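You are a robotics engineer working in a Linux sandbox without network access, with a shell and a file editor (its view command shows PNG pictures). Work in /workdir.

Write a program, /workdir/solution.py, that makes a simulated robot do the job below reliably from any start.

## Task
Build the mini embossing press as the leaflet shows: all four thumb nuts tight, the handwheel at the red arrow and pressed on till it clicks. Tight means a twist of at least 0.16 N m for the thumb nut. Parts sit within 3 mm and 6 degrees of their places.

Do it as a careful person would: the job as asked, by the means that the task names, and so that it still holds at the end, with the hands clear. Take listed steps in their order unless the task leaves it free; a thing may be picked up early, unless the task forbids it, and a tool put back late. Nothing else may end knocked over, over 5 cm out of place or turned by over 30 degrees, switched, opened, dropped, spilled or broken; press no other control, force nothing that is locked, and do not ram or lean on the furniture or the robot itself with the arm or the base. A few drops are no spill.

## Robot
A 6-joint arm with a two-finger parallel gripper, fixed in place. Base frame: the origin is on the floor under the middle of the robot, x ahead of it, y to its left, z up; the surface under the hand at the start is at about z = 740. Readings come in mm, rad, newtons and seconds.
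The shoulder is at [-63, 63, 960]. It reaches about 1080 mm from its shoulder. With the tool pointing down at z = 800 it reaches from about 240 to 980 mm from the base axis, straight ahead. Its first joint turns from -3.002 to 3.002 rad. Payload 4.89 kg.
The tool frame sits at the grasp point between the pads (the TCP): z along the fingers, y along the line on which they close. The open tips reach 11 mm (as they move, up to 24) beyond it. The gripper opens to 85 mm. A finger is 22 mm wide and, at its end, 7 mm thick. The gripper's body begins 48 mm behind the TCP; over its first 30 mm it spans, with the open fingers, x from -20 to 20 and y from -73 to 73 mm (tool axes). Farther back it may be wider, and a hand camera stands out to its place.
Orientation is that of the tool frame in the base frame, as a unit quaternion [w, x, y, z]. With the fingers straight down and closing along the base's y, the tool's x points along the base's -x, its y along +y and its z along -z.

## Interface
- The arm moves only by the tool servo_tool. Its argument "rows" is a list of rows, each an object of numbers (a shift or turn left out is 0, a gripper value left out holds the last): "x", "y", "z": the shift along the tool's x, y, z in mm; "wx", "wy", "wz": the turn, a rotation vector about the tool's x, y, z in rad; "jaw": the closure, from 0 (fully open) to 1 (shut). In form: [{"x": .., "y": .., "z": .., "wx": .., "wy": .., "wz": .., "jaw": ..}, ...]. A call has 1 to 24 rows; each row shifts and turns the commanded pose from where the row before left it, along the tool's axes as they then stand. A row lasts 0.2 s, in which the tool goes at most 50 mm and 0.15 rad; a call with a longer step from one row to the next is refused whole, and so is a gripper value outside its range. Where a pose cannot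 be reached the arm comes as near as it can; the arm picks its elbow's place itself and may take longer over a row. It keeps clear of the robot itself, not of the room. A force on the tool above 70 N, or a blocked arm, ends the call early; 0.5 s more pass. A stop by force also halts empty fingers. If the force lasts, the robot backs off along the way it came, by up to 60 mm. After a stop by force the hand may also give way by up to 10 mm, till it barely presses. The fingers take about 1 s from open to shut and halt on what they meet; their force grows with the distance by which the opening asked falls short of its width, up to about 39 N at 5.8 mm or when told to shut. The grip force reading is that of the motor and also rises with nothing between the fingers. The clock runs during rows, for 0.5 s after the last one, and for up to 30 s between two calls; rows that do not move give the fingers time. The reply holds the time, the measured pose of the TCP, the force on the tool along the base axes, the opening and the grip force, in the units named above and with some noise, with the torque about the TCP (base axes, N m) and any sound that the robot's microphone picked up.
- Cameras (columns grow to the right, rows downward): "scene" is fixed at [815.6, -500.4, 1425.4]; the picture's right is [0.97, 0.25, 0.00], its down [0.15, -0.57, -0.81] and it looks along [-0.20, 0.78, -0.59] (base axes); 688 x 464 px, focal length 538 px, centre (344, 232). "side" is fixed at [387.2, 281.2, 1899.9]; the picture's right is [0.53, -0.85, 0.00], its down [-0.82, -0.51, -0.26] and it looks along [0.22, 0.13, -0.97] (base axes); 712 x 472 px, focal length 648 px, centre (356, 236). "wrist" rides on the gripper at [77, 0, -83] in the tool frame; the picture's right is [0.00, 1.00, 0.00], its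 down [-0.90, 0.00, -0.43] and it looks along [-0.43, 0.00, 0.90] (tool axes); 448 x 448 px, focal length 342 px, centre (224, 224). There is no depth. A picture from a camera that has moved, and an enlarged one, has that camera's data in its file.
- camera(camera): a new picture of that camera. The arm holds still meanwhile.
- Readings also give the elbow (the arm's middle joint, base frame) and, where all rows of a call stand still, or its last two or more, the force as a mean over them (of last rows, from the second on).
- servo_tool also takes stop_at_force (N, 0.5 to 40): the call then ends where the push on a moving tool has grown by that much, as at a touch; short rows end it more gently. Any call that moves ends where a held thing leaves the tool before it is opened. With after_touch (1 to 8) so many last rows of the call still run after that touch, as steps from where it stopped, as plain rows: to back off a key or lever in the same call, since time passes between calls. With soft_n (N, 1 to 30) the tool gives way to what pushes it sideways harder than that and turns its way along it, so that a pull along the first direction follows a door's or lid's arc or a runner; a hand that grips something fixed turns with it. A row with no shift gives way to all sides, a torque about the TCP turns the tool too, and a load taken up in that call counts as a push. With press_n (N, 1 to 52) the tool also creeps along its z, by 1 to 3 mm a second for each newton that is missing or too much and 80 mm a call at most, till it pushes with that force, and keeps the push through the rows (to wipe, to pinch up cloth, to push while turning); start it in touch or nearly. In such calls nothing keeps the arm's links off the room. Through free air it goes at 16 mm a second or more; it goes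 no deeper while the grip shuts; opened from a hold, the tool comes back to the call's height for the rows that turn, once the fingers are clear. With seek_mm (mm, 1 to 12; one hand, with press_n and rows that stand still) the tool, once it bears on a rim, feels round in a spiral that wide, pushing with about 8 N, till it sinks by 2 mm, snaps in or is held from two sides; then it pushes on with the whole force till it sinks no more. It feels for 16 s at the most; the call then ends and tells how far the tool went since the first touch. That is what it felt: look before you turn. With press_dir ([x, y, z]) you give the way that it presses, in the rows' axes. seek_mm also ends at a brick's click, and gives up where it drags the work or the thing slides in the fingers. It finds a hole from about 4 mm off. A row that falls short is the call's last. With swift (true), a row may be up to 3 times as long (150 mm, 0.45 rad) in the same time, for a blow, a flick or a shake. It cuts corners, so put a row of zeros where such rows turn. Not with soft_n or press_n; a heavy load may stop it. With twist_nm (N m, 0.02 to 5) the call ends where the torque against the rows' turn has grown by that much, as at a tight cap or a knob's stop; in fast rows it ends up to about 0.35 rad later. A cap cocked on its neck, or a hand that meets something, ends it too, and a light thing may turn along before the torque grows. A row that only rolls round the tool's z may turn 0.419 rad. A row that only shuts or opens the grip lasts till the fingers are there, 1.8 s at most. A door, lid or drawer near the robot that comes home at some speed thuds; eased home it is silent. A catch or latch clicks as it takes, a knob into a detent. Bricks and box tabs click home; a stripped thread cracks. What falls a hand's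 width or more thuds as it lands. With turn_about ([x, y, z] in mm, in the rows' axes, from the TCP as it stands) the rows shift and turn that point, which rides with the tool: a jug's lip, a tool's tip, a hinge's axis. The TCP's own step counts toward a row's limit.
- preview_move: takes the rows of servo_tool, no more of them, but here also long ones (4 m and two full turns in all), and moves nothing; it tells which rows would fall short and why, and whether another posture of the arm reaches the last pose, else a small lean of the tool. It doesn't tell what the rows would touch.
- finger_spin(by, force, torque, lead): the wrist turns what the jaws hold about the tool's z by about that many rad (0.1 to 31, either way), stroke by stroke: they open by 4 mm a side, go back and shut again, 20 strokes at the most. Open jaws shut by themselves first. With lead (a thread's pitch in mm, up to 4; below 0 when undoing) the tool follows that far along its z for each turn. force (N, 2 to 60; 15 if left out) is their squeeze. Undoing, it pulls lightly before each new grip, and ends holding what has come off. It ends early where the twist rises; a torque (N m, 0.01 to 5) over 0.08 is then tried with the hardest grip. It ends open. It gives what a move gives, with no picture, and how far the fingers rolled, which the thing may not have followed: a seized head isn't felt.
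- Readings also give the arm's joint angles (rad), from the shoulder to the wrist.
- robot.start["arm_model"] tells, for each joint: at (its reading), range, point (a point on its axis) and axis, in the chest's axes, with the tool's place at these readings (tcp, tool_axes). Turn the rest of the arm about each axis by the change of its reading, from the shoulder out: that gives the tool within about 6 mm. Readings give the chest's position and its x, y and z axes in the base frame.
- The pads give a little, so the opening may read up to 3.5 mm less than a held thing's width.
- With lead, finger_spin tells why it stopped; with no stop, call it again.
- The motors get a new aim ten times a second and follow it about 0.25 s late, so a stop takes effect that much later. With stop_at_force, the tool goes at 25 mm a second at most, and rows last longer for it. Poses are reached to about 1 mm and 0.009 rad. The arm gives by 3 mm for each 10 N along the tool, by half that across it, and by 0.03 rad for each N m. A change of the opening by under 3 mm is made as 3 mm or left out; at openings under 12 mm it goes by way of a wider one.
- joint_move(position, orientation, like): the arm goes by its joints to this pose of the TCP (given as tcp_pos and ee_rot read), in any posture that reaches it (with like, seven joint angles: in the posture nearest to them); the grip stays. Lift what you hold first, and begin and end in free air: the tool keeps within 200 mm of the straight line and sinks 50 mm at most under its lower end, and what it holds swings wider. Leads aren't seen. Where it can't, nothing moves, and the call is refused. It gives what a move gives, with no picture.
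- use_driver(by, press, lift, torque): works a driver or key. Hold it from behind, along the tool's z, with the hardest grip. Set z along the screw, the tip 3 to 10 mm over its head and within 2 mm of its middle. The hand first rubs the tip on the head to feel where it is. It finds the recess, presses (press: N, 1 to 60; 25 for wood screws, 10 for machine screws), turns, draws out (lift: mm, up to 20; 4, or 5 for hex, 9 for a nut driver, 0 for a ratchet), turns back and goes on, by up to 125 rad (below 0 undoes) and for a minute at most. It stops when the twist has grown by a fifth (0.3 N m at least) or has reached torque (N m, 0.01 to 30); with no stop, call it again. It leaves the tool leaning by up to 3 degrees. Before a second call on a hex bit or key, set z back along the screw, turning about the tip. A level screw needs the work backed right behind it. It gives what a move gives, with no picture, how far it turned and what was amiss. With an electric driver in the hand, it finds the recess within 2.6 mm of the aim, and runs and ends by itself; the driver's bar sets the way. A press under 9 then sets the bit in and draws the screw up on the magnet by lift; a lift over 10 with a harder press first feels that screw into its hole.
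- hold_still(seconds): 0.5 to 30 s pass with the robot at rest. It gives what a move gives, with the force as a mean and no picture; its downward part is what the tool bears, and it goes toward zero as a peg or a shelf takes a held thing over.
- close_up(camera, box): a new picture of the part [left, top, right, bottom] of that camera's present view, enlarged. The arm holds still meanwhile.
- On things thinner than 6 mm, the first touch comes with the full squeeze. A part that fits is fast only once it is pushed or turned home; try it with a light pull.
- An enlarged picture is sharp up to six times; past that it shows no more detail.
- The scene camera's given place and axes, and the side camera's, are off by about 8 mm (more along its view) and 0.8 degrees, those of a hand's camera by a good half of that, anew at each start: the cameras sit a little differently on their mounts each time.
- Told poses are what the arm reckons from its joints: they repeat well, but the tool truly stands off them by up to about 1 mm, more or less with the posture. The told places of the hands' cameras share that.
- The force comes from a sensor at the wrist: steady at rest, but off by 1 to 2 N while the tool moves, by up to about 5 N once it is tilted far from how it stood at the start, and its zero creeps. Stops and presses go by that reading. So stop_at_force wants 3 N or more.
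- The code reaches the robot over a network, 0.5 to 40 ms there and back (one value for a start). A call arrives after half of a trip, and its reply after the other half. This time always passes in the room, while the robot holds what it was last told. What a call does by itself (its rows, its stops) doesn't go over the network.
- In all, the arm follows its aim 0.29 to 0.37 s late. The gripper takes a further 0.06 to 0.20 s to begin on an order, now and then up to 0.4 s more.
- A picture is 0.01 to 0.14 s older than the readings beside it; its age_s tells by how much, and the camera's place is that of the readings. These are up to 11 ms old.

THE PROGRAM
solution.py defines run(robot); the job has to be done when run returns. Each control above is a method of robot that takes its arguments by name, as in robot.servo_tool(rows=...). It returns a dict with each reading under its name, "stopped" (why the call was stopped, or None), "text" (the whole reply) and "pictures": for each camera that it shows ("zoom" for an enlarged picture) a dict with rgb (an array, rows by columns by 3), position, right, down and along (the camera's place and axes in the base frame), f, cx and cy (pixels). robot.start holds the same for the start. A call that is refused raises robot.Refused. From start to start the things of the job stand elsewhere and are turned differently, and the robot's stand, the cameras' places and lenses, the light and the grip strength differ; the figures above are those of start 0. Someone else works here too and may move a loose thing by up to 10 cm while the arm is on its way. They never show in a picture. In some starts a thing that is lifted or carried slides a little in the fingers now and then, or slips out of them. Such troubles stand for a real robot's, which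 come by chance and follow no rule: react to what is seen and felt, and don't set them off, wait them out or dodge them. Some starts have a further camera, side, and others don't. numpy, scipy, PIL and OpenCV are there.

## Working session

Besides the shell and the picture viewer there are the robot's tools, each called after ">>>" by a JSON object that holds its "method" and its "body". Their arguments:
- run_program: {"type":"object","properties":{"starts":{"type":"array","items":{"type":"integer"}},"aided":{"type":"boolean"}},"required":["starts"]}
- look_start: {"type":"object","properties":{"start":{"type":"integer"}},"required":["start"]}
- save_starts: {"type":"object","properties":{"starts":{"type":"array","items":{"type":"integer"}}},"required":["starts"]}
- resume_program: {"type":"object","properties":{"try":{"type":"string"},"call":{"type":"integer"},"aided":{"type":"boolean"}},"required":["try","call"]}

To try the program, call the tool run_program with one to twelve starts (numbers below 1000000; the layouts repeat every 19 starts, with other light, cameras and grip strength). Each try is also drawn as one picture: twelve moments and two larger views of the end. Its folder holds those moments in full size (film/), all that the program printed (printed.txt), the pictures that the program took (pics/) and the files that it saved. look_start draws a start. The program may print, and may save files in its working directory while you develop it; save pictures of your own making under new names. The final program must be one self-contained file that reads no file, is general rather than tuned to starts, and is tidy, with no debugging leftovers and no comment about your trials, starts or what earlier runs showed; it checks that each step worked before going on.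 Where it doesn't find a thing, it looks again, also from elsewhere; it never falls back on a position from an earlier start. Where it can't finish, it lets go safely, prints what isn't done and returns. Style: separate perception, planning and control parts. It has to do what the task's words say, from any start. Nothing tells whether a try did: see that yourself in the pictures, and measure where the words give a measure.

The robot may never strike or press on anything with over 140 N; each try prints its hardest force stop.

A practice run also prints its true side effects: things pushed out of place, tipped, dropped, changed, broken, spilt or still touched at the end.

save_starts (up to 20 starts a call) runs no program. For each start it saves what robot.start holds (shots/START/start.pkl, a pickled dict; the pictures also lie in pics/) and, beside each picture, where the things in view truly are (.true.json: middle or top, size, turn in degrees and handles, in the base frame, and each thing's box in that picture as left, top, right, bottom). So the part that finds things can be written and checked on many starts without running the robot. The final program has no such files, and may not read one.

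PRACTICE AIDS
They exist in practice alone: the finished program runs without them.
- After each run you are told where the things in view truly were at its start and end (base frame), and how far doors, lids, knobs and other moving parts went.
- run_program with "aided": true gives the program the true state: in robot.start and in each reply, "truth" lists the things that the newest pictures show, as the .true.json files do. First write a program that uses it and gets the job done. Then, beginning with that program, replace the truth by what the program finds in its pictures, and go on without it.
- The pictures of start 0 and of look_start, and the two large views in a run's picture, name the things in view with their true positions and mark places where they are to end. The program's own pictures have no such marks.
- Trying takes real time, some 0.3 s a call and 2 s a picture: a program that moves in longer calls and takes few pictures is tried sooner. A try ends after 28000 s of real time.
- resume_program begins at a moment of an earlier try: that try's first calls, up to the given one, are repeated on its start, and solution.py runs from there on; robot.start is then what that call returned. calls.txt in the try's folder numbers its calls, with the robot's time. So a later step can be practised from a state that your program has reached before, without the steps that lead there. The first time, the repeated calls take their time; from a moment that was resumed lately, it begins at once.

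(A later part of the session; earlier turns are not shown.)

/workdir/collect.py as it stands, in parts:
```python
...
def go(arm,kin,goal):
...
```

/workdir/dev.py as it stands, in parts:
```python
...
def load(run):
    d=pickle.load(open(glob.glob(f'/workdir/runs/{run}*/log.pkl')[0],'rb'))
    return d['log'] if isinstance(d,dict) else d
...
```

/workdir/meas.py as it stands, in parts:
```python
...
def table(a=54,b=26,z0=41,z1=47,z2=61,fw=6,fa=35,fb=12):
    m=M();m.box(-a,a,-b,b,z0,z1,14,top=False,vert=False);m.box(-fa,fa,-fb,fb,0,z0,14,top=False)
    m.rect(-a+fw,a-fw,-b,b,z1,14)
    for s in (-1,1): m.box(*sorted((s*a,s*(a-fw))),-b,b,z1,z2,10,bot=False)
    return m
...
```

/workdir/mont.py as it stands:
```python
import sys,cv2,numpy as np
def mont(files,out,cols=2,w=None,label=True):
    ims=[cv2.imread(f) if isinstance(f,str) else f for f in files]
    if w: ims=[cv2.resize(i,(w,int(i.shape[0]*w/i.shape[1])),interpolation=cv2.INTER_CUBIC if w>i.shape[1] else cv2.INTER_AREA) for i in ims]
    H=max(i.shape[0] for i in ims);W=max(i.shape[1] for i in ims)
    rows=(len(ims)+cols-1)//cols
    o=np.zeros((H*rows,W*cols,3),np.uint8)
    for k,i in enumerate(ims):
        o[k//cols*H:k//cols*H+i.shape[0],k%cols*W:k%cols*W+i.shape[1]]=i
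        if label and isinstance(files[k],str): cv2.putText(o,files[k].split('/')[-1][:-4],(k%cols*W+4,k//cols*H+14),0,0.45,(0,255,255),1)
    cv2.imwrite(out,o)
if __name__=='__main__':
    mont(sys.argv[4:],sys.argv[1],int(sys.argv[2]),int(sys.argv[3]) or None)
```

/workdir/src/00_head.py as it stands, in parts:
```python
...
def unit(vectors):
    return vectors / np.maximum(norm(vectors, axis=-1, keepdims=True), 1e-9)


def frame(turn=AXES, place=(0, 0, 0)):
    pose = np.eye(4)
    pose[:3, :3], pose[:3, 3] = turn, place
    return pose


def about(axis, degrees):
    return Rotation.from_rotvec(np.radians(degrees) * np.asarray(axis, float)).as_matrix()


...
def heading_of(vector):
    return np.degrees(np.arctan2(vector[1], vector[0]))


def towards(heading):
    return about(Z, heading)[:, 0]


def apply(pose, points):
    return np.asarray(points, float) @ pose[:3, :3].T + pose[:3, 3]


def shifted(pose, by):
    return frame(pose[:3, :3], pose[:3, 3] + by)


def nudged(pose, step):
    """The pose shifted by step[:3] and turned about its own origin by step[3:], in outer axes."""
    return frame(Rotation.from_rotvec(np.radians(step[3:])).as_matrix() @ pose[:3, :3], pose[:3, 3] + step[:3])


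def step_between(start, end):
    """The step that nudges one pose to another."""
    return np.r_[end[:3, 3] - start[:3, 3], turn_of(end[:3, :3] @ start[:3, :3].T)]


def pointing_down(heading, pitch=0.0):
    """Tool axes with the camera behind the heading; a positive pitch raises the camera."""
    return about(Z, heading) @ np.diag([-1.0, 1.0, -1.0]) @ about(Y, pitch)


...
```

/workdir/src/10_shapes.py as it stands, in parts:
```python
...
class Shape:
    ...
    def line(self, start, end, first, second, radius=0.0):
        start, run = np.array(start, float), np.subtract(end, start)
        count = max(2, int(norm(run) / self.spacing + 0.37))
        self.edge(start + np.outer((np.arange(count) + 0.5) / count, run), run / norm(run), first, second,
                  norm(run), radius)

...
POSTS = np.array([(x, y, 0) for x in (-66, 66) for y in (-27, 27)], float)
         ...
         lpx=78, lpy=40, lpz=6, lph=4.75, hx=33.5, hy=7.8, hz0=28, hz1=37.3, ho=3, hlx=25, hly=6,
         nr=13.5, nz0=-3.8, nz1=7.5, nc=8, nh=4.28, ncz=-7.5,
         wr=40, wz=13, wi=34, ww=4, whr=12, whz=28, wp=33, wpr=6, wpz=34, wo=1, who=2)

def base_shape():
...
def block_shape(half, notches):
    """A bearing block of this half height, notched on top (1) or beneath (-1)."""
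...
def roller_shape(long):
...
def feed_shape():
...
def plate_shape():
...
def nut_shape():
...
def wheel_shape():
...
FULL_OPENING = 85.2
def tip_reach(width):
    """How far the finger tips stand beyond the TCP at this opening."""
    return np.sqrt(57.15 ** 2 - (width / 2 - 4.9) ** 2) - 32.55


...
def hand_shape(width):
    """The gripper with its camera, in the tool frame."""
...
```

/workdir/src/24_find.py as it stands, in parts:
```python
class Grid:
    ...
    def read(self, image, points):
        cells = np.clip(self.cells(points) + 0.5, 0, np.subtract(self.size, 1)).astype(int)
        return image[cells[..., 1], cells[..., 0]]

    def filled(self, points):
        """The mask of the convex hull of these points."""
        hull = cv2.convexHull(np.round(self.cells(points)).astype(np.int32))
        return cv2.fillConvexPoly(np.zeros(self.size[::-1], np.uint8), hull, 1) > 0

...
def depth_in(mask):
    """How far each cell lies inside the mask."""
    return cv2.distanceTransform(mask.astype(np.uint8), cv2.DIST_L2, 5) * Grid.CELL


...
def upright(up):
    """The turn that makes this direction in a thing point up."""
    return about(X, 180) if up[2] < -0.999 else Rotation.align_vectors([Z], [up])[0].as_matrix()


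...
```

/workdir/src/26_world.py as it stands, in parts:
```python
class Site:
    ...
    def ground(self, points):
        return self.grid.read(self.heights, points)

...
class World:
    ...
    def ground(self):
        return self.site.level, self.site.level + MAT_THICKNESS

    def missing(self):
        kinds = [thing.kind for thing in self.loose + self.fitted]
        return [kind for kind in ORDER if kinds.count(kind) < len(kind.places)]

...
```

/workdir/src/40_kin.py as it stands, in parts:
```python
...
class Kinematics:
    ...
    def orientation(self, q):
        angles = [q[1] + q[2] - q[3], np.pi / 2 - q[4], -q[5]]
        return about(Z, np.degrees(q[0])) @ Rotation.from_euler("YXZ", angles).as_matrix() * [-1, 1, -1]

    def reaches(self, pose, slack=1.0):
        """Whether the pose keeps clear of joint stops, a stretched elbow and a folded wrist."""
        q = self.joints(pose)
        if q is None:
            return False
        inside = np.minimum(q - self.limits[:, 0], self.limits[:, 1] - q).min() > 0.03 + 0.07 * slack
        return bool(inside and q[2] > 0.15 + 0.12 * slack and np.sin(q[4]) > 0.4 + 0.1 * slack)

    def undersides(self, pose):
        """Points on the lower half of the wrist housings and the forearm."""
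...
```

View /workdir/v/a.png

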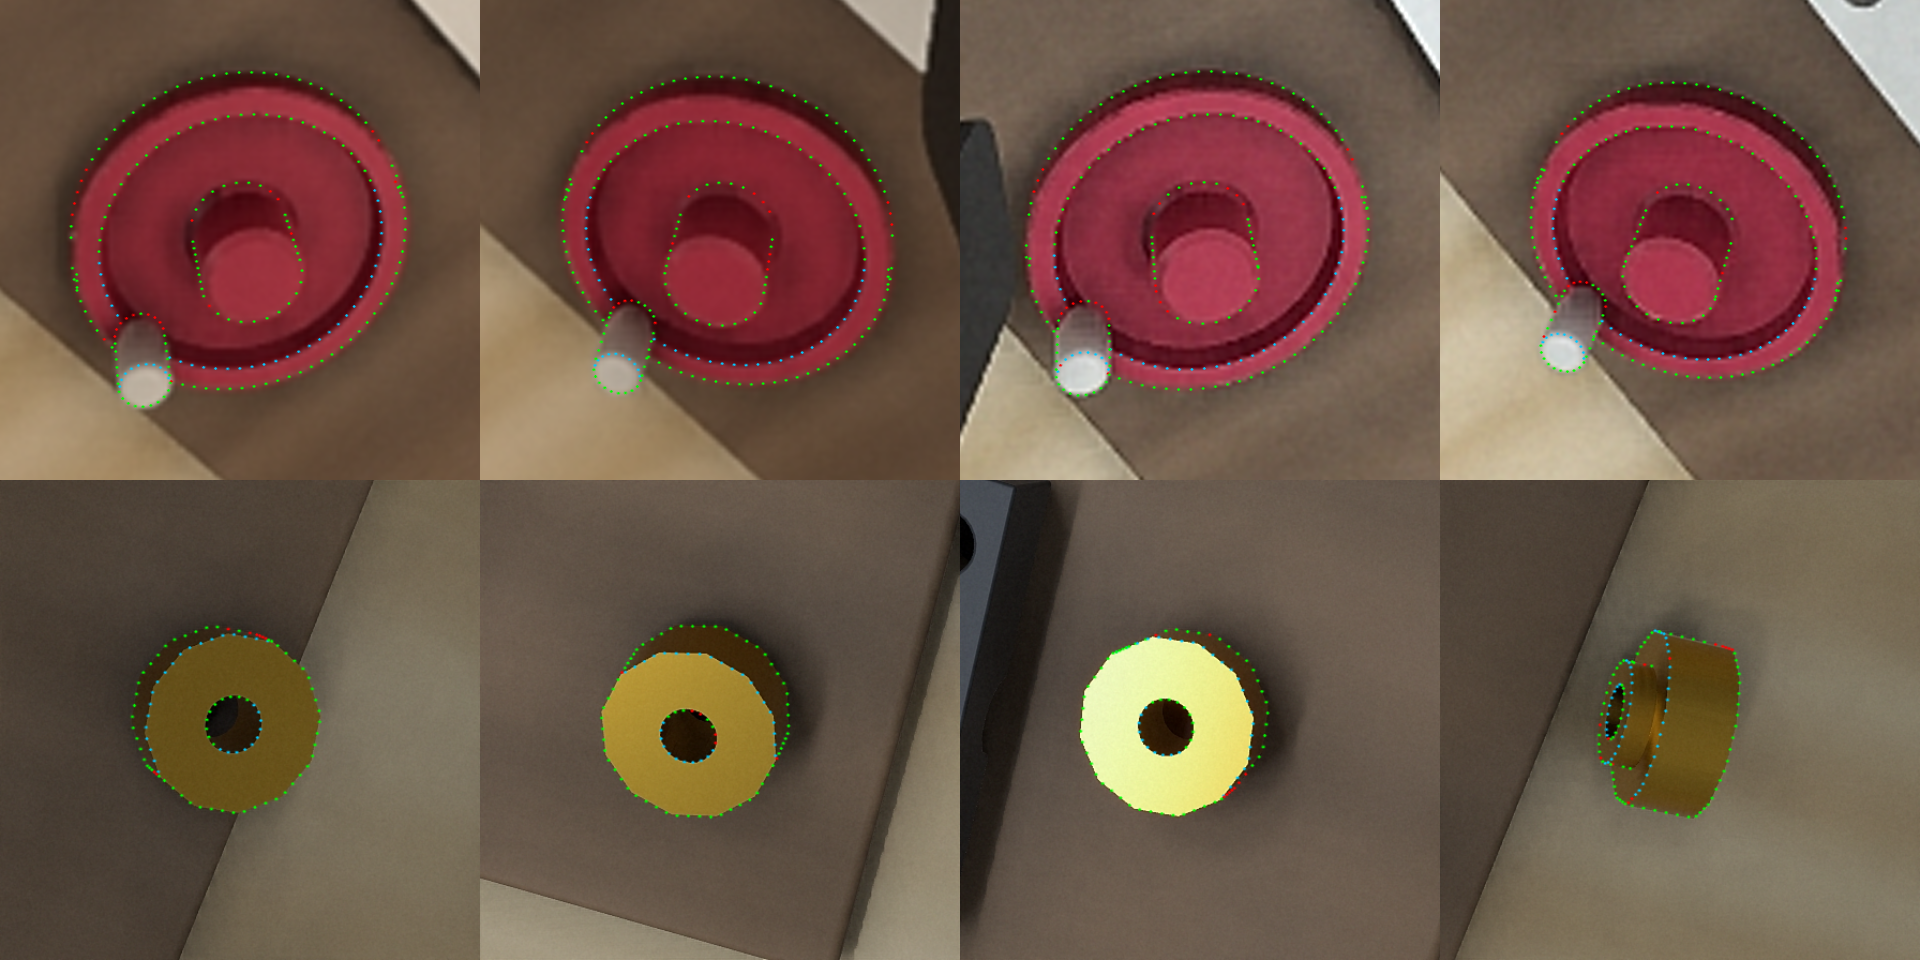

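```bash
cd /workdir; python - <<'E'
s=open('src/10_shapes.py').read()
s=s.replace("nr=13.5, nz0=-3.8, nz1=7.5, nc=8, nh=4.28, ncz=-7.5","nr=13.55, nz0=-3.55, nz1=7.5, nc=7.9, nh=4.22, ncz=-7.5")
s=s.replace("wr=40, wz=13, wi=34, ww=4, whr=12, whz=28, wp=33, wpr=6, wpz=34, wo=1, who=2","wr=40.1, wz=11, wi=34, ww=3.5, whr=11.8, whz=25, wp=33, wpr=5.9, wpz=32, wo=1, who=0")
open('src/10_shapes.py','w').write(s)
E
cat > src/12_kinds.py <<'E'
@dataclass
class Grip:
    """A way to take a part, in its own axes. The fingers close along a line through the anchor, reach beyond it
    by the depth, and come from above or leaning about that line."""
    anchor: tuple
    across: np.ndarray
    width: float
    depth: float
    cost: float = 0.0
    leans: tuple = tuple(range(-180, 180, 15))


@dataclass
class Seat:
    """How a part goes on: its places in the base's axes, the way it comes from, and distances along that way at
    which it first meets its guides, is looked at for the last time, and is let go."""
    places: tuple
    meets: float
    looked_at: float
    let_go: float = 0.0
    way: np.ndarray = field(default_factory=lambda: Z)
    turns: tuple = None


@dataclass(eq=False)
class Kind:
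    """A kind of part. It is spotted by its hue, may rest with any of the ups on top, and looks alike after some turns."""
    name: str
    shape: Shape
    hue: tuple
    colours: tuple
    grips: list
    seat: Seat = None
    ups: tuple = (Z,)
    alike: tuple = (AXES,)
    mark: tuple = None
    axis: np.ndarray = None


def block_grips(depths):
    flat = [Grip((0, y, 0), X, 17.75, depth, abs(y) / 8 + k) for y in (0, -14, 14) for k, depth in enumerate(depths)]
    return flat + [Grip((0, 0, 0), Y, 75.7, depth, 1.5 + k / 2) for k, depth in enumerate((4.5, 2, -2))]


HALF_TURN = (AXES, about(Z, 180))
TWELFTHS = tuple(about(Z, heading) for heading in range(0, 360, 30))
NOT_GROUND, GREY = ("neutral", "rosy", "teal", "brass"), ("neutral",)
ROLLER_GRIPS = [Grip((x, 0, 0), Y, 30, 7, abs(x) / 8, (0,)) for x in (0, -15, 15)]
FEED_GRIPS = ([Grip((x, 0, 44.5), Y, 51.9, 3.5, abs(x) / 12) for x in (0, -15, 15, -30, 30, -42, 42)]
              + [Grip((x, y, 55), X, 6, depth, 5, tuple(range(-55, 56, 10)))
                 for x in (-51, 51) for y in (0, -10, 10) for depth in (4, 0, -4)]
              + [Grip((0, 0, 20), X, 70, 4, 4), Grip((0, 0, 15), Y, 26, 5, 3)])

BASE = Kind("base", base_shape(), NOT_GROUND, NOT_GROUND, [Grip((0, 0, 22), Y, 63.4, 3, 0, (-8, 8))],
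            mark=((79, 0, 16), "rosy", 180))
FOOT = Kind("foot bearing", block_shape(16.95, (1,)), GREY, GREY, block_grips((-2, -6)),
            Seat(((66, 0, 33), (-66, 0, 33)), 105.4, 113), (Z, X, -Z, Y), HALF_TURN)
LONG = Kind("long drive roller", roller_shape(True), GREY, GREY, ROLLER_GRIPS, Seat(((0, 0, 49.4),), 12, 30), axis=X)
FEED = Kind("feed table", feed_shape(), ("teal",), ("teal",), FEED_GRIPS,
            Seat(((0, 45, 16), (0, -45, 16)), 12, 24, 6), (Z, -Z, unit(Y + 0.32 * Z), X), HALF_TURN)
DOUBLE = Kind("double bearing", block_shape(16.95, (1, -1)), ("rosy",), ("rosy",), block_grips((-3, -6)),
              Seat(((66, 0, 67), (-66, 0, 67)), 71.4, 79), (Z, X, Y), HALF_TURN + (about(X, 180), about(Y, 180)))
IDLE = Kind("short idle roller", roller_shape(False), GREY, GREY, ROLLER_GRIPS, Seat(((0, 0, 83.4),), 12, 30),
            alike=HALF_TURN, axis=X)
CAP = Kind("bearing cap", block_shape(9, (-1,)), GREY, GREY, block_grips((4, 1)),
           Seat(((66, 0, 93), (-66, 0, 93)), 37.4, 45), (Z, X, -Z), HALF_TURN)
PLATE = Kind("handle plate", plate_shape(), ("cream",), ("neutral", "teal"),
             [Grip((0, 0, 32), Y, 15.6, 12, 0, (-30, -15, 0, 15, 30))], Seat(((0, 0, 102),), 19.4, 28), alike=HALF_TURN)
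NUT = Kind("thumb nut", nut_shape(), ("brass",), ("brass",),
           [Grip((0, 0, 2), towards(heading), 26.2, depth, k) for heading in range(15, 180, 30) for k, depth in enumerate((4, 1, -2))],
           Seat(tuple(POSTS + 116 * Z), 12.9, 35, 7), (Z, towards(15), -Z), TWELFTHS, axis=Z)
WHEEL = Kind("handwheel", wheel_shape(), ("rosy",), ("rosy",),
             [Grip((0, 0, 18), towards(heading), 23.6, 7, 0, (-30, 30)) for heading in range(0, 180, 30)],
             Seat(((91.6, 0, 49.4),), 14, 40, 0, X, tuple(about(Y, 90) @ turn for turn in TWELFTHS)),
             mark=((33, 0, 29), "neutral", 5), axis=Z)
HANDLE_GRIP = Grip((0, 0, 134), Y, 15.6, 12, 0, (0,))

ORDER = (FOOT, LONG, FEED, DOUBLE, IDLE, CAP, PLATE, NUT, WHEEL)
LOOKALIKES = ((PLATE,), (WHEEL,), (FEED,), (LONG, IDLE), (DOUBLE,), (FOOT, CAP), (NUT,))
TABLE_HEIGHT, MAT_THICKNESS = 740.0, 8.0


@dataclass(eq=False)
class Thing:
    kind: Kind
    pose: np.ndarray
    shape: Shape = None

    def __post_init__(self):
        self.shape = self.shape or self.kind.shape

    @property
    def centre(self):
        return apply(self.pose, self.shape.middle)


def spun_towards(pose, axis, wanted):
    """The pose turned about its own axis till it is as near as can be to the wanted orientation."""
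    x, y, z, w = Rotation.from_matrix(pose[:3, :3].T @ wanted[:3, :3]).as_quat()
    return pose @ frame(about(axis, 2 * np.degrees(np.arctan2(axis @ [x, y, z], w))))
E
sed -i 's/len(kind.places)/len(kind.seat.places)/' src/26_world.py
cat > src/42_plan.py <<'E'
@dataclass
class Grasp:
    """A part's pose in the tool frame, with its width there."""
    hold: np.ndarray
    width: float
    cost: float = 0.0


@dataclass
class Pick:
    thing: Thing
    grasp: Grasp
    opening: float
    cost: float

    @property
    def tool(self):
        return self.thing.pose @ inv(self.grasp.hold)


@dataclass
class Plan:
    """A pick and where the part then goes: a pose in the base's axes if it is fitted, else one on the table."""
    pick: Pick
    goal: np.ndarray
    fitted: bool
    cost: float = 0.0


def grasps_of(grips):
    result = []
    for grip in grips:
        for lean, side in itertools.product(grip.leans, (1, -1)):
            z = about(grip.across, lean) @ -Z
            tool = frame(np.column_stack([np.cross(side * grip.across, z), side * grip.across, z]),
                         grip.anchor + z * (grip.depth - tip_reach(grip.width)))
            result.append(Grasp(inv(tool), grip.width, grip.cost))
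    return result


def tilt_of(tool):
    return np.degrees(np.arccos(np.clip(-tool[2, 2], -1, 1)))


def way_out(tool):
    """The direction in which open fingers leave a part: as nearly up as their faces allow."""
    return unit(Z - tool[2, 1] * tool[:3, 1])


def resting(shape, turn, place, ground):
    """The pose of a shape that stands on the ground with its middle over the place."""
    return frame(turn, np.r_[place[:2] - (turn @ shape.middle)[:2], ground - (shape.hull @ turn[2]).min()])


class Planner:
    """Chooses grasps, places, viewpoints and routes that the arm can reach and that keep clear of everything."""

    AMPLE = 20.0

    def __init__(self, kinematics, world, mount):
        self.kinematics, self.world, self.mount = kinematics, world, mount

    def room_for(self, points, things):
        """The least distance, up to an ample one, between the points and the site or the things."""
        least = min(self.AMPLE, self.world.site.clearance(points).min())
        for thing in things if least > 0 else []:
            near = points[points[:, 2] < apply(thing.pose, thing.shape.hull)[:, 2].max() + least]
            near = near[np.square(near - thing.centre).sum(1) < (thing.shape.radius + least) ** 2]
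            if len(near):
                least = min(least, thing.shape.solid.distance(apply(inv(thing.pose), near)).min())
        return least

    def clearance(self, tools, opening, things, load=None, slack=1.0):
        """How clear the hand, the arm and a load stay at these poses; negative if one is out of reach."""
        if not all(self.kinematics.reaches(tool, slack) for tool in tools):
            return -1.0
        skin, least = hand_shape(round(opening)).skin, self.AMPLE
        groups = [(skin[skin[:, 2] > -30], 0), (skin[skin[:, 2] <= -30], 2.5)]
        for points, margin in groups + ([(apply(load.pose, load.shape.skin), 0)] if load else []):
            if least > 0:
                least = min(least, self.room_for(np.concatenate([apply(tool, points) for tool in tools]), things) - margin)
        if least > 0:
            least = min(least, self.room_for(np.concatenate([self.kinematics.undersides(tool) for tool in tools]), things))
        return least

    def others(self, *excluded):
        return [thing for thing in self.world.things if thing not in excluded]

    # Routes

    def leg(self, start, end, stride):
        """Poses along the straight line, turning as the joints would."""
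        first, last = self.kinematics.joints(start), self.kinematics.joints(end)
        run = end[:3, 3] - start[:3, 3]
        for count in itertools.count(int(norm(run) / stride) + 1):
            poses = [frame(self.kinematics.orientation(first + (last - first) * t), start[:3, 3] + run * t)
                     for t in np.linspace(0, 1, count + 1)]
            if max(norm(step_between(a, b)[3:]) for a, b in zip(poses, poses[1:])) < 8:
                return poses[1:]

    def raised(self, tool, height):
        """The pose lifted to that height, and drawn towards the robot as far as its reach demands."""
        tool = shifted(tool, max(0.0, height - tool[2, 3]) * Z)
        inward = -towards(heading_of(tool[:3, 3] - self.kinematics.origin))
        candidates = (shifted(tool, distance * inward) for distance in range(0, 240, 12))
        return next((pose for pose in candidates if self.kinematics.reaches(pose, 0.5)), None)

    def route(self, start, end, opening, load=None):
        """Legs up, across and down, no higher than need be; None if there are none."""
        things = self.world.things
        at_ends = min(self.clearance([pose], opening, things, load, 0) for pose in (start, end))
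        heights = max(start[2, 3], end[2, 3]) + np.array([0, 25, 50, 80, 120, 170, 230, 300])
        for needed, height in itertools.product((14, 5), [0, *heights]):
            corners = [start, self.raised(start, height), self.raised(end, height), end] if height else [start, end]
            if any(corner is None for corner in corners):
                continue
            legs = [(a, b) for a, b in zip(corners, corners[1:]) if norm(step_between(a, b)) > 0.05]
            if all(self.clearance(self.leg(a, b, 16), opening, things, load, 0) >=
                   (needed if (a is corners[1] and b is corners[-2]) else max(min(needed, at_ends - 1), -0.5 if at_ends <= 0 else 0.1))
                   for a, b in legs) and (height or at_ends >= needed):
                return legs
        return None

    # Viewpoints

    def viewing(self, target, distance, turn):
        """The tool pose that has the target in the part of the picture that the fingers leave free."""
        sight = turn @ self.mount[:3, :3] @ about(X, 8) @ Z
        return frame(turn, target - distance * sight - turn @ self.mount[:3, 3])

    def viewpoints(self, target, distance, start, count, opening=FULL_OPENING, apart=26):
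        """Tool poses near the start that look at the target from different sides."""
        outward, here = heading_of(target - self.kinematics.origin), self.kinematics.joints(start)
        rated = []
        for heading, pitch, roll in itertools.product(range(0, 360, 45), (15, 0, -15, -30), (0, -15, 15, -30, 30)):
            tool = self.viewing(target, distance, pointing_down(outward + heading, pitch) @ about(X, roll))
            if self.kinematics.reaches(tool):
                sight = unit(target - apply(tool, self.mount[:3, 3]))
                slant = np.degrees(np.arccos(-sight[2]))
                rated.append((abs(slant - 24) / 10 + tilt_of(tool) / 25 + abs(self.kinematics.joints(tool) - here)[5], tool, sight))
        chosen = []
        for _, tool, sight in sorted(rated, key=lambda entry: entry[0]):
            if len(chosen) < count and all(sight @ other < np.cos(np.radians(apart)) for _, other in chosen):
                if self.clearance([tool], opening, self.world.things) > 15:
                    chosen.append((tool, sight))
        return [tool for tool, _ in chosen]

    def survey(self, shift=0.0):
        """Tool poses high over the table that between them see all of it that is within reach."""
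        site, poses = self.world.site, []
        for radius, target, azimuths in ((520, 660, range(-20, 100, 16)), (680, 940, range(84, -30, -16))):
            for azimuth in np.add(azimuths, shift):
                eye = self.kinematics.origin * [1, 1, 0] + (site.level + 430) * Z + radius * towards(azimuth)
                aim = eye + (target - radius) * towards(azimuth) - 430 * Z
                pitch = np.degrees(np.arcsin(-self.mount[0, 2]) - np.arctan2(target - radius, 430)) - 8
                tool = self.viewing(aim, norm(aim - eye), pointing_down(azimuth, pitch))
                in_room = site.grid.read(site.indoors, np.array([tool[:3, 3], eye, aim])) > [150, 90, 30]
                if in_room.all() and self.clearance([tool], FULL_OPENING, []) > 10:
                    poses.append(tool)
        return poses

    def calibration(self):
        """Tool poses that see the base from two heights, turned and tilted all ways."""
        target, poses = apply(self.world.press.pose, 40 * Z), []
        outward = heading_of(target - self.kinematics.origin)
        for heading, pitch, distance in ((-150, 0, 360), (-100, 25, 270), (-60, -20, 360), (-20, 0, 250), (0, -25, 330), (20, 20, 380),
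                                         (60, -15, 260), (100, 25, 370), (150, 0, 260), (150, 25, 330), (90, 0, 300), (0, 5, 300)):
            options = [self.viewing(target, distance, pointing_down(outward + heading, pitch + change)) for change in (0, 12, -12, 24)]
            poses += [tool for tool in options if self.clearance([tool], FULL_OPENING, self.world.things) > 15][:1]
        return poses

    # Picking and placing

    def pick(self, thing, grasp, things):
        """The pick with the opening that keeps the fingers clearest, or None."""
        tool = thing.pose @ inv(grasp.hold)
        if tilt_of(tool) > 62 or abs(tool[2, 1]) > 0.7:
            return None
        own, shut = thing.shape.solid, hand_shape(round(grasp.width + 3)).skin
        if own.distance(apply(inv(grasp.hold), shut)).min() < 0.3 or self.clearance([tool], grasp.width, things) < 1.5:
            return None
        tools = [shifted(tool, back * way_out(tool)) for back in (0, 14, 30, 55)]
        openings = {min(grasp.width + 2 * gap, FULL_OPENING) for gap in ((9, 6, 4) if thing.kind is not BASE else (6,))}
        room, opening = max((self.clearance(tools, opening, things + [thing]), opening) for opening in openings)
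        return Pick(thing, grasp, opening, grasp.cost + (tilt_of(tool) / 25) ** 2 + 6 / room) if room > 1.5 else None

    def picks(self, thing, things=None):
        things = self.others(thing) if things is None else things
        if thing.kind in (LONG, IDLE):
            thing.pose = spun_towards(thing.pose, X, about(Z, heading_of(thing.pose[:, 0])))
        picks = (self.pick(thing, grasp, things) for grasp in grasps_of(thing.kind.grips))
        return sorted(filter(None, picks), key=lambda pick: pick.cost)

    def free_places(self, kind):
        taken = [thing.pose[:3, 3] for thing in self.world.fitted if thing.kind is kind]
        return [place for place in kind.seat.places if all(norm(place - other) > 20 for other in taken)]

    def fitting(self, kind, grasp, things, press=None):
        """The cost and the goal, in the base's axes, of the best way to fit a part held so; or None."""
        seat, options, press = kind.seat, [], press or self.world.press
        for place, turn in itertools.product(self.free_places(kind), seat.turns or kind.alike):
            tool = press.pose @ frame(turn, place + seat.let_go * seat.way) @ inv(grasp.hold)
            if tilt_of(tool) < (61 if kind is WHEEL else 5 if kind is NUT else 32) and self.kinematics.reaches(tool, 2):
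                way = press.pose[:3, :3] @ seat.way
                tools = [shifted(tool, back * way) for back in (0, 12, seat.looked_at, seat.looked_at + 25)]
                room = self.clearance(tools, min(grasp.width + 7, FULL_OPENING), things + [press])
                if kind is WHEEL:
                    wheels = np.concatenate([apply(pose @ grasp.hold, kind.shape.skin) for pose in tools])
                    room = min(room, self.room_for(wheels, things) - 1)
                if room > 0.8:
                    joints = self.kinematics.joints(tool)
                    options.append(((tilt_of(tool) / 15) ** 2 + 3 / room + 0.1 * joints[5] ** 2, frame(turn, place)))
        return min(options, key=lambda option: option[0], default=None)

    def direct(self, picks, things):
        """The best plan that takes a part straight to its place, or None."""
        best = None
        for pick in picks:
            if best and pick.cost > best.cost:
                break
            option = self.fitting(pick.thing.kind, pick.grasp, things)
            if option and (best is None or pick.cost + option[0] < best.cost):
                best = Plan(pick, option[1], True, pick.cost + option[0])
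        return best

    def open_ground(self, things, bare=False):
        """For each cell, how far it is to the nearest thing, edge of a mat or uneven ground."""
        site = self.world.site
        free = site.even & (cv2.morphologyEx(site.heights, cv2.MORPH_GRADIENT, np.ones((3, 3), np.uint8)) == 0)
        for thing in things:
            free &= ~site.grid.filled(apply(thing.pose, thing.shape.hull))
        return depth_in(free & (site.heights == site.level) if bare else free)

    def spots(self, shape, near, things):
        """Free spots for a part that are easy to reach, nearest first."""
        site = self.world.site
        places, room = site.grid.places[::14, ::14].reshape(-1, 2), self.open_ground(things)[::14, ::14].ravel()
        radius = norm(places - self.kinematics.origin[:2], axis=1)
        cost = norm(places - near[:2], axis=1) + 4 * np.maximum(shape.radius + 45 - room, 0) + 2 * np.maximum(radius - 780, 0)
        fine = (room > shape.radius + 6) & (radius > 420) & (radius < 860)
        return places[fine][np.argsort(cost[fine])]

    def putting_down(self, thing, grasp, up, spots, things, then_fit):
        """A pose on one of the spots in which a part held so can be left with that side up; or None."""
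        rest, outward = upright(up), heading_of(thing.centre - self.kinematics.origin)
        if tilt_of(frame(rest) @ inv(grasp.hold)) > 60 or abs((rest @ grasp.hold[1, :3])[2]) > 0.45:
            return None
        facing = heading_of(rest @ grasp.hold[1, :3]) - 90
        for spot, heading in itertools.product(spots, (0, 45, -45, 90, -90, 135, -135, 180)):
            pose = resting(thing.shape, about(Z, outward + heading - facing) @ rest, spot, self.world.site.ground(spot))
            tool = pose @ inv(grasp.hold)
            if self.clearance([tool], grasp.width, [], slack=2) < 1.5:
                continue
            tools = [shifted(tool, back * way_out(tool)) for back in (0, 25, 60)]
            if self.clearance(tools, min(grasp.width + 10, FULL_OPENING), things) > 1.5:
                if not then_fit or self.direct(self.picks(Thing(thing.kind, pose), things), [t for t in things if t is not self.world.press]):
                    return pose
                then_fit -= 1
                if not then_fit:
                    break
        return None

    def ups_of(self, thing):
        """How far the part is from upright, and the ways it may rest, each with that same measure, best first."""
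        def askew(up):
            return np.degrees(np.arccos(np.clip(max((turn @ up)[2] for turn in thing.kind.alike), -1, 1)))

        ups = np.unique(np.round([turn @ up for up in thing.kind.ups for turn in thing.kind.alike], 6) + 0.0, axis=0)
        return askew(thing.pose[2, :3]), sorted(((askew(up), unit(up)) for up in ups), key=lambda pair: pair[0])

    def indirect(self, picks, aside=None):
        """A plan that leaves a part easier to take than it is now, or else aside from a point; or None."""
        if not picks:
            return None
        thing = picks[0].thing
        things, (now, ups) = self.others(thing), self.ups_of(thing)
        spots = self.spots(thing.shape, thing.centre, things)
        if aside is not None:
            spots = spots[norm(spots - aside[:2], axis=1) > 150]
        for askew, up in ups:
            if askew < 1 or askew < now - 40 or aside is not None:
                leans = [pick.cost + (tilt_of(frame(upright(up)) @ inv(pick.grasp.hold)) / 25) ** 2 for pick in picks]
                for index in np.argsort(leans)[:8]:
                    pose = self.putting_down(thing, picks[index].grasp, up, spots[:10], things, 3 * (askew < 1 and aside is None))
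                    if pose is not None:
                        return Plan(picks[index], pose, False, leans[index] + 10)
        return None

    def plan(self, thing):
        """The next move for this part: to its place, to a better rest, or that of a neighbour out of its way."""
        picks = self.picks(thing)
        plan = self.direct(picks, self.others(thing, self.world.press)) or self.indirect(picks)
        neighbours = self.others(thing, self.world.press)
        for point in (thing.centre, self.world.press.centre):
            for other in sorted(neighbours, key=lambda other: norm(other.centre - point))[:3] if not plan else []:
                rest = self.others(thing, other, self.world.press)
                freed = self.picks(thing, rest + [self.world.press])
                if not plan and (len(freed) > len(picks) or self.direct(freed, rest)):
                    plan = self.indirect(self.picks(other), point)
        return plan

    # The base's own place

    def suits(self, pose):
        """Whether the hand can work on all four posts and press the wheel on with the base at this pose."""
        press = Thing(BASE, pose, self.world.press.shape)
        over_posts = [frame(pointing_down(heading_of(post - self.kinematics.origin) + turn), post)
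                      for post in apply(pose, POSTS + 140 * Z) for turn in (-135, -45, 45, 135)]
        wheel = apply(pose, [(x, y, 0) for x in (90, 115, 140, 165) for y in (-22, 22)])
        site = self.world.site
        return ((site.ground(wheel) == site.level).all() and self.clearance(over_posts, 40, [], slack=3) > 10 and
                any(self.fitting(WHEEL, grasp, [], press) for grasp in grasps_of(WHEEL.grips[3:4])))

    def press_move(self, grips):
        """A plan that sets the base down where it suits, moving it as little as can be; or None."""
        press, site, loose = self.world.press, self.world.site, self.world.loose
        picks = list(filter(None, (self.pick(press, grasp, loose) for grasp in grasps_of(grips))))
        room, rated = self.open_ground(loose, bare=True), []
        rim = np.array([(85 * x, 75 * y, 0) for x in np.linspace(-1, 1, 9) for y in np.linspace(-1, 1, 9)])
        shifts = np.array([(x, y, 0) for x in range(-180, 181, 12) for y in range(-180, 181, 12)], float)
        for angle in range(-180, 180, 10):
            turned = nudged(press.pose, np.array([0, 0, 0, 0, 0, angle]))
            least = site.grid.read(room, apply(turned, rim) + shifts[:, None]).min(1)
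            costs = norm(shifts, axis=1) + abs(angle) / 2 + 4 * np.maximum(30 - least, 0)
            rated += [(costs[k], shifted(turned, shifts[k])) for k in np.flatnonzero(least > 8)]
        for cost, pose in sorted(rated, key=lambda pair: pair[0])[:4000]:
            if self.suits(pose) and all(self.suits(nudged(pose, np.array([0, 0, 0, 0, 0, a]))) for a in (-5, 5)):
                for pick in sorted(picks, key=lambda pick: pick.cost):
                    if self.pick(Thing(BASE, pose, press.shape), pick.grasp, loose):
                        return Plan(pick, pose, False, cost)
        return None
E
cat > t12.py <<'E'
# planner on the true layouts with a made-up site
from dev import *
import json
K={k.name:k for k in ORDER+(BASE,)};K['press base']=BASE
print(json.load(open('shots/0/pics/'+[f for f in os.listdir('shots/0/pics') if 'scene' in f and 'true' in f][0]))[:2] if 0 else os.listdir('shots/0/pics'))
E
python t12.py; head -c 900 shots/0/pics/*scene.true.json
```

```text
['000_wrist.true.json', '000_scene.png', '000_side.true.json', '000_wrist.json', '000_scene.json', '000_scene.true.json', '000_wrist.png', '000_side.json', '000_side.png']
{"time_s": 0.0, "things": [{"name": "press base", "centre": [682.0, 397.0, 801.0], "size": [170.0, 150.0, 121.0], "yaw": 69.0, "tilt": 0, "foot_top_z": [740.0, 861.0], "box": [338, 174, 441, 275]}, {"name": "foot bearing", "centre": [486.0, 443.0, 765.0], "size": [18.0, 76.0, 34.0], "yaw": -64.0, "tilt": 0, "foot_top_z": [748.0, 782.0], "box": [290, 197, 326, 218]}, {"name": "foot bearing", "centre": [570.0, 516.0, 765.0], "size": [18.0, 76.0, 34.0], "yaw": -45.0, "tilt": 0, "foot_top_z": [748.0, 782.0], "box": [336, 183, 369, 208]}, {"name": "double bearing", "centre": [325.0, 420.0, 749.0], "size": [18.0, 76.0, 34.0], "yaw":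 -135.0, "tilt": 90, "foot_top_z": [740.0, 758.0], "box": [225, 197, 252, 223]}, {"name": "double bearing", "centre": [528.0, 559.0, 765.0], "size": [18.0, 76.0, 34.0], "yaw": -45.0, "tilt": 0, "foot_top_z": [748.0, 782.0], "box": [324, 172, 355, 196]}, {"name": "be
```

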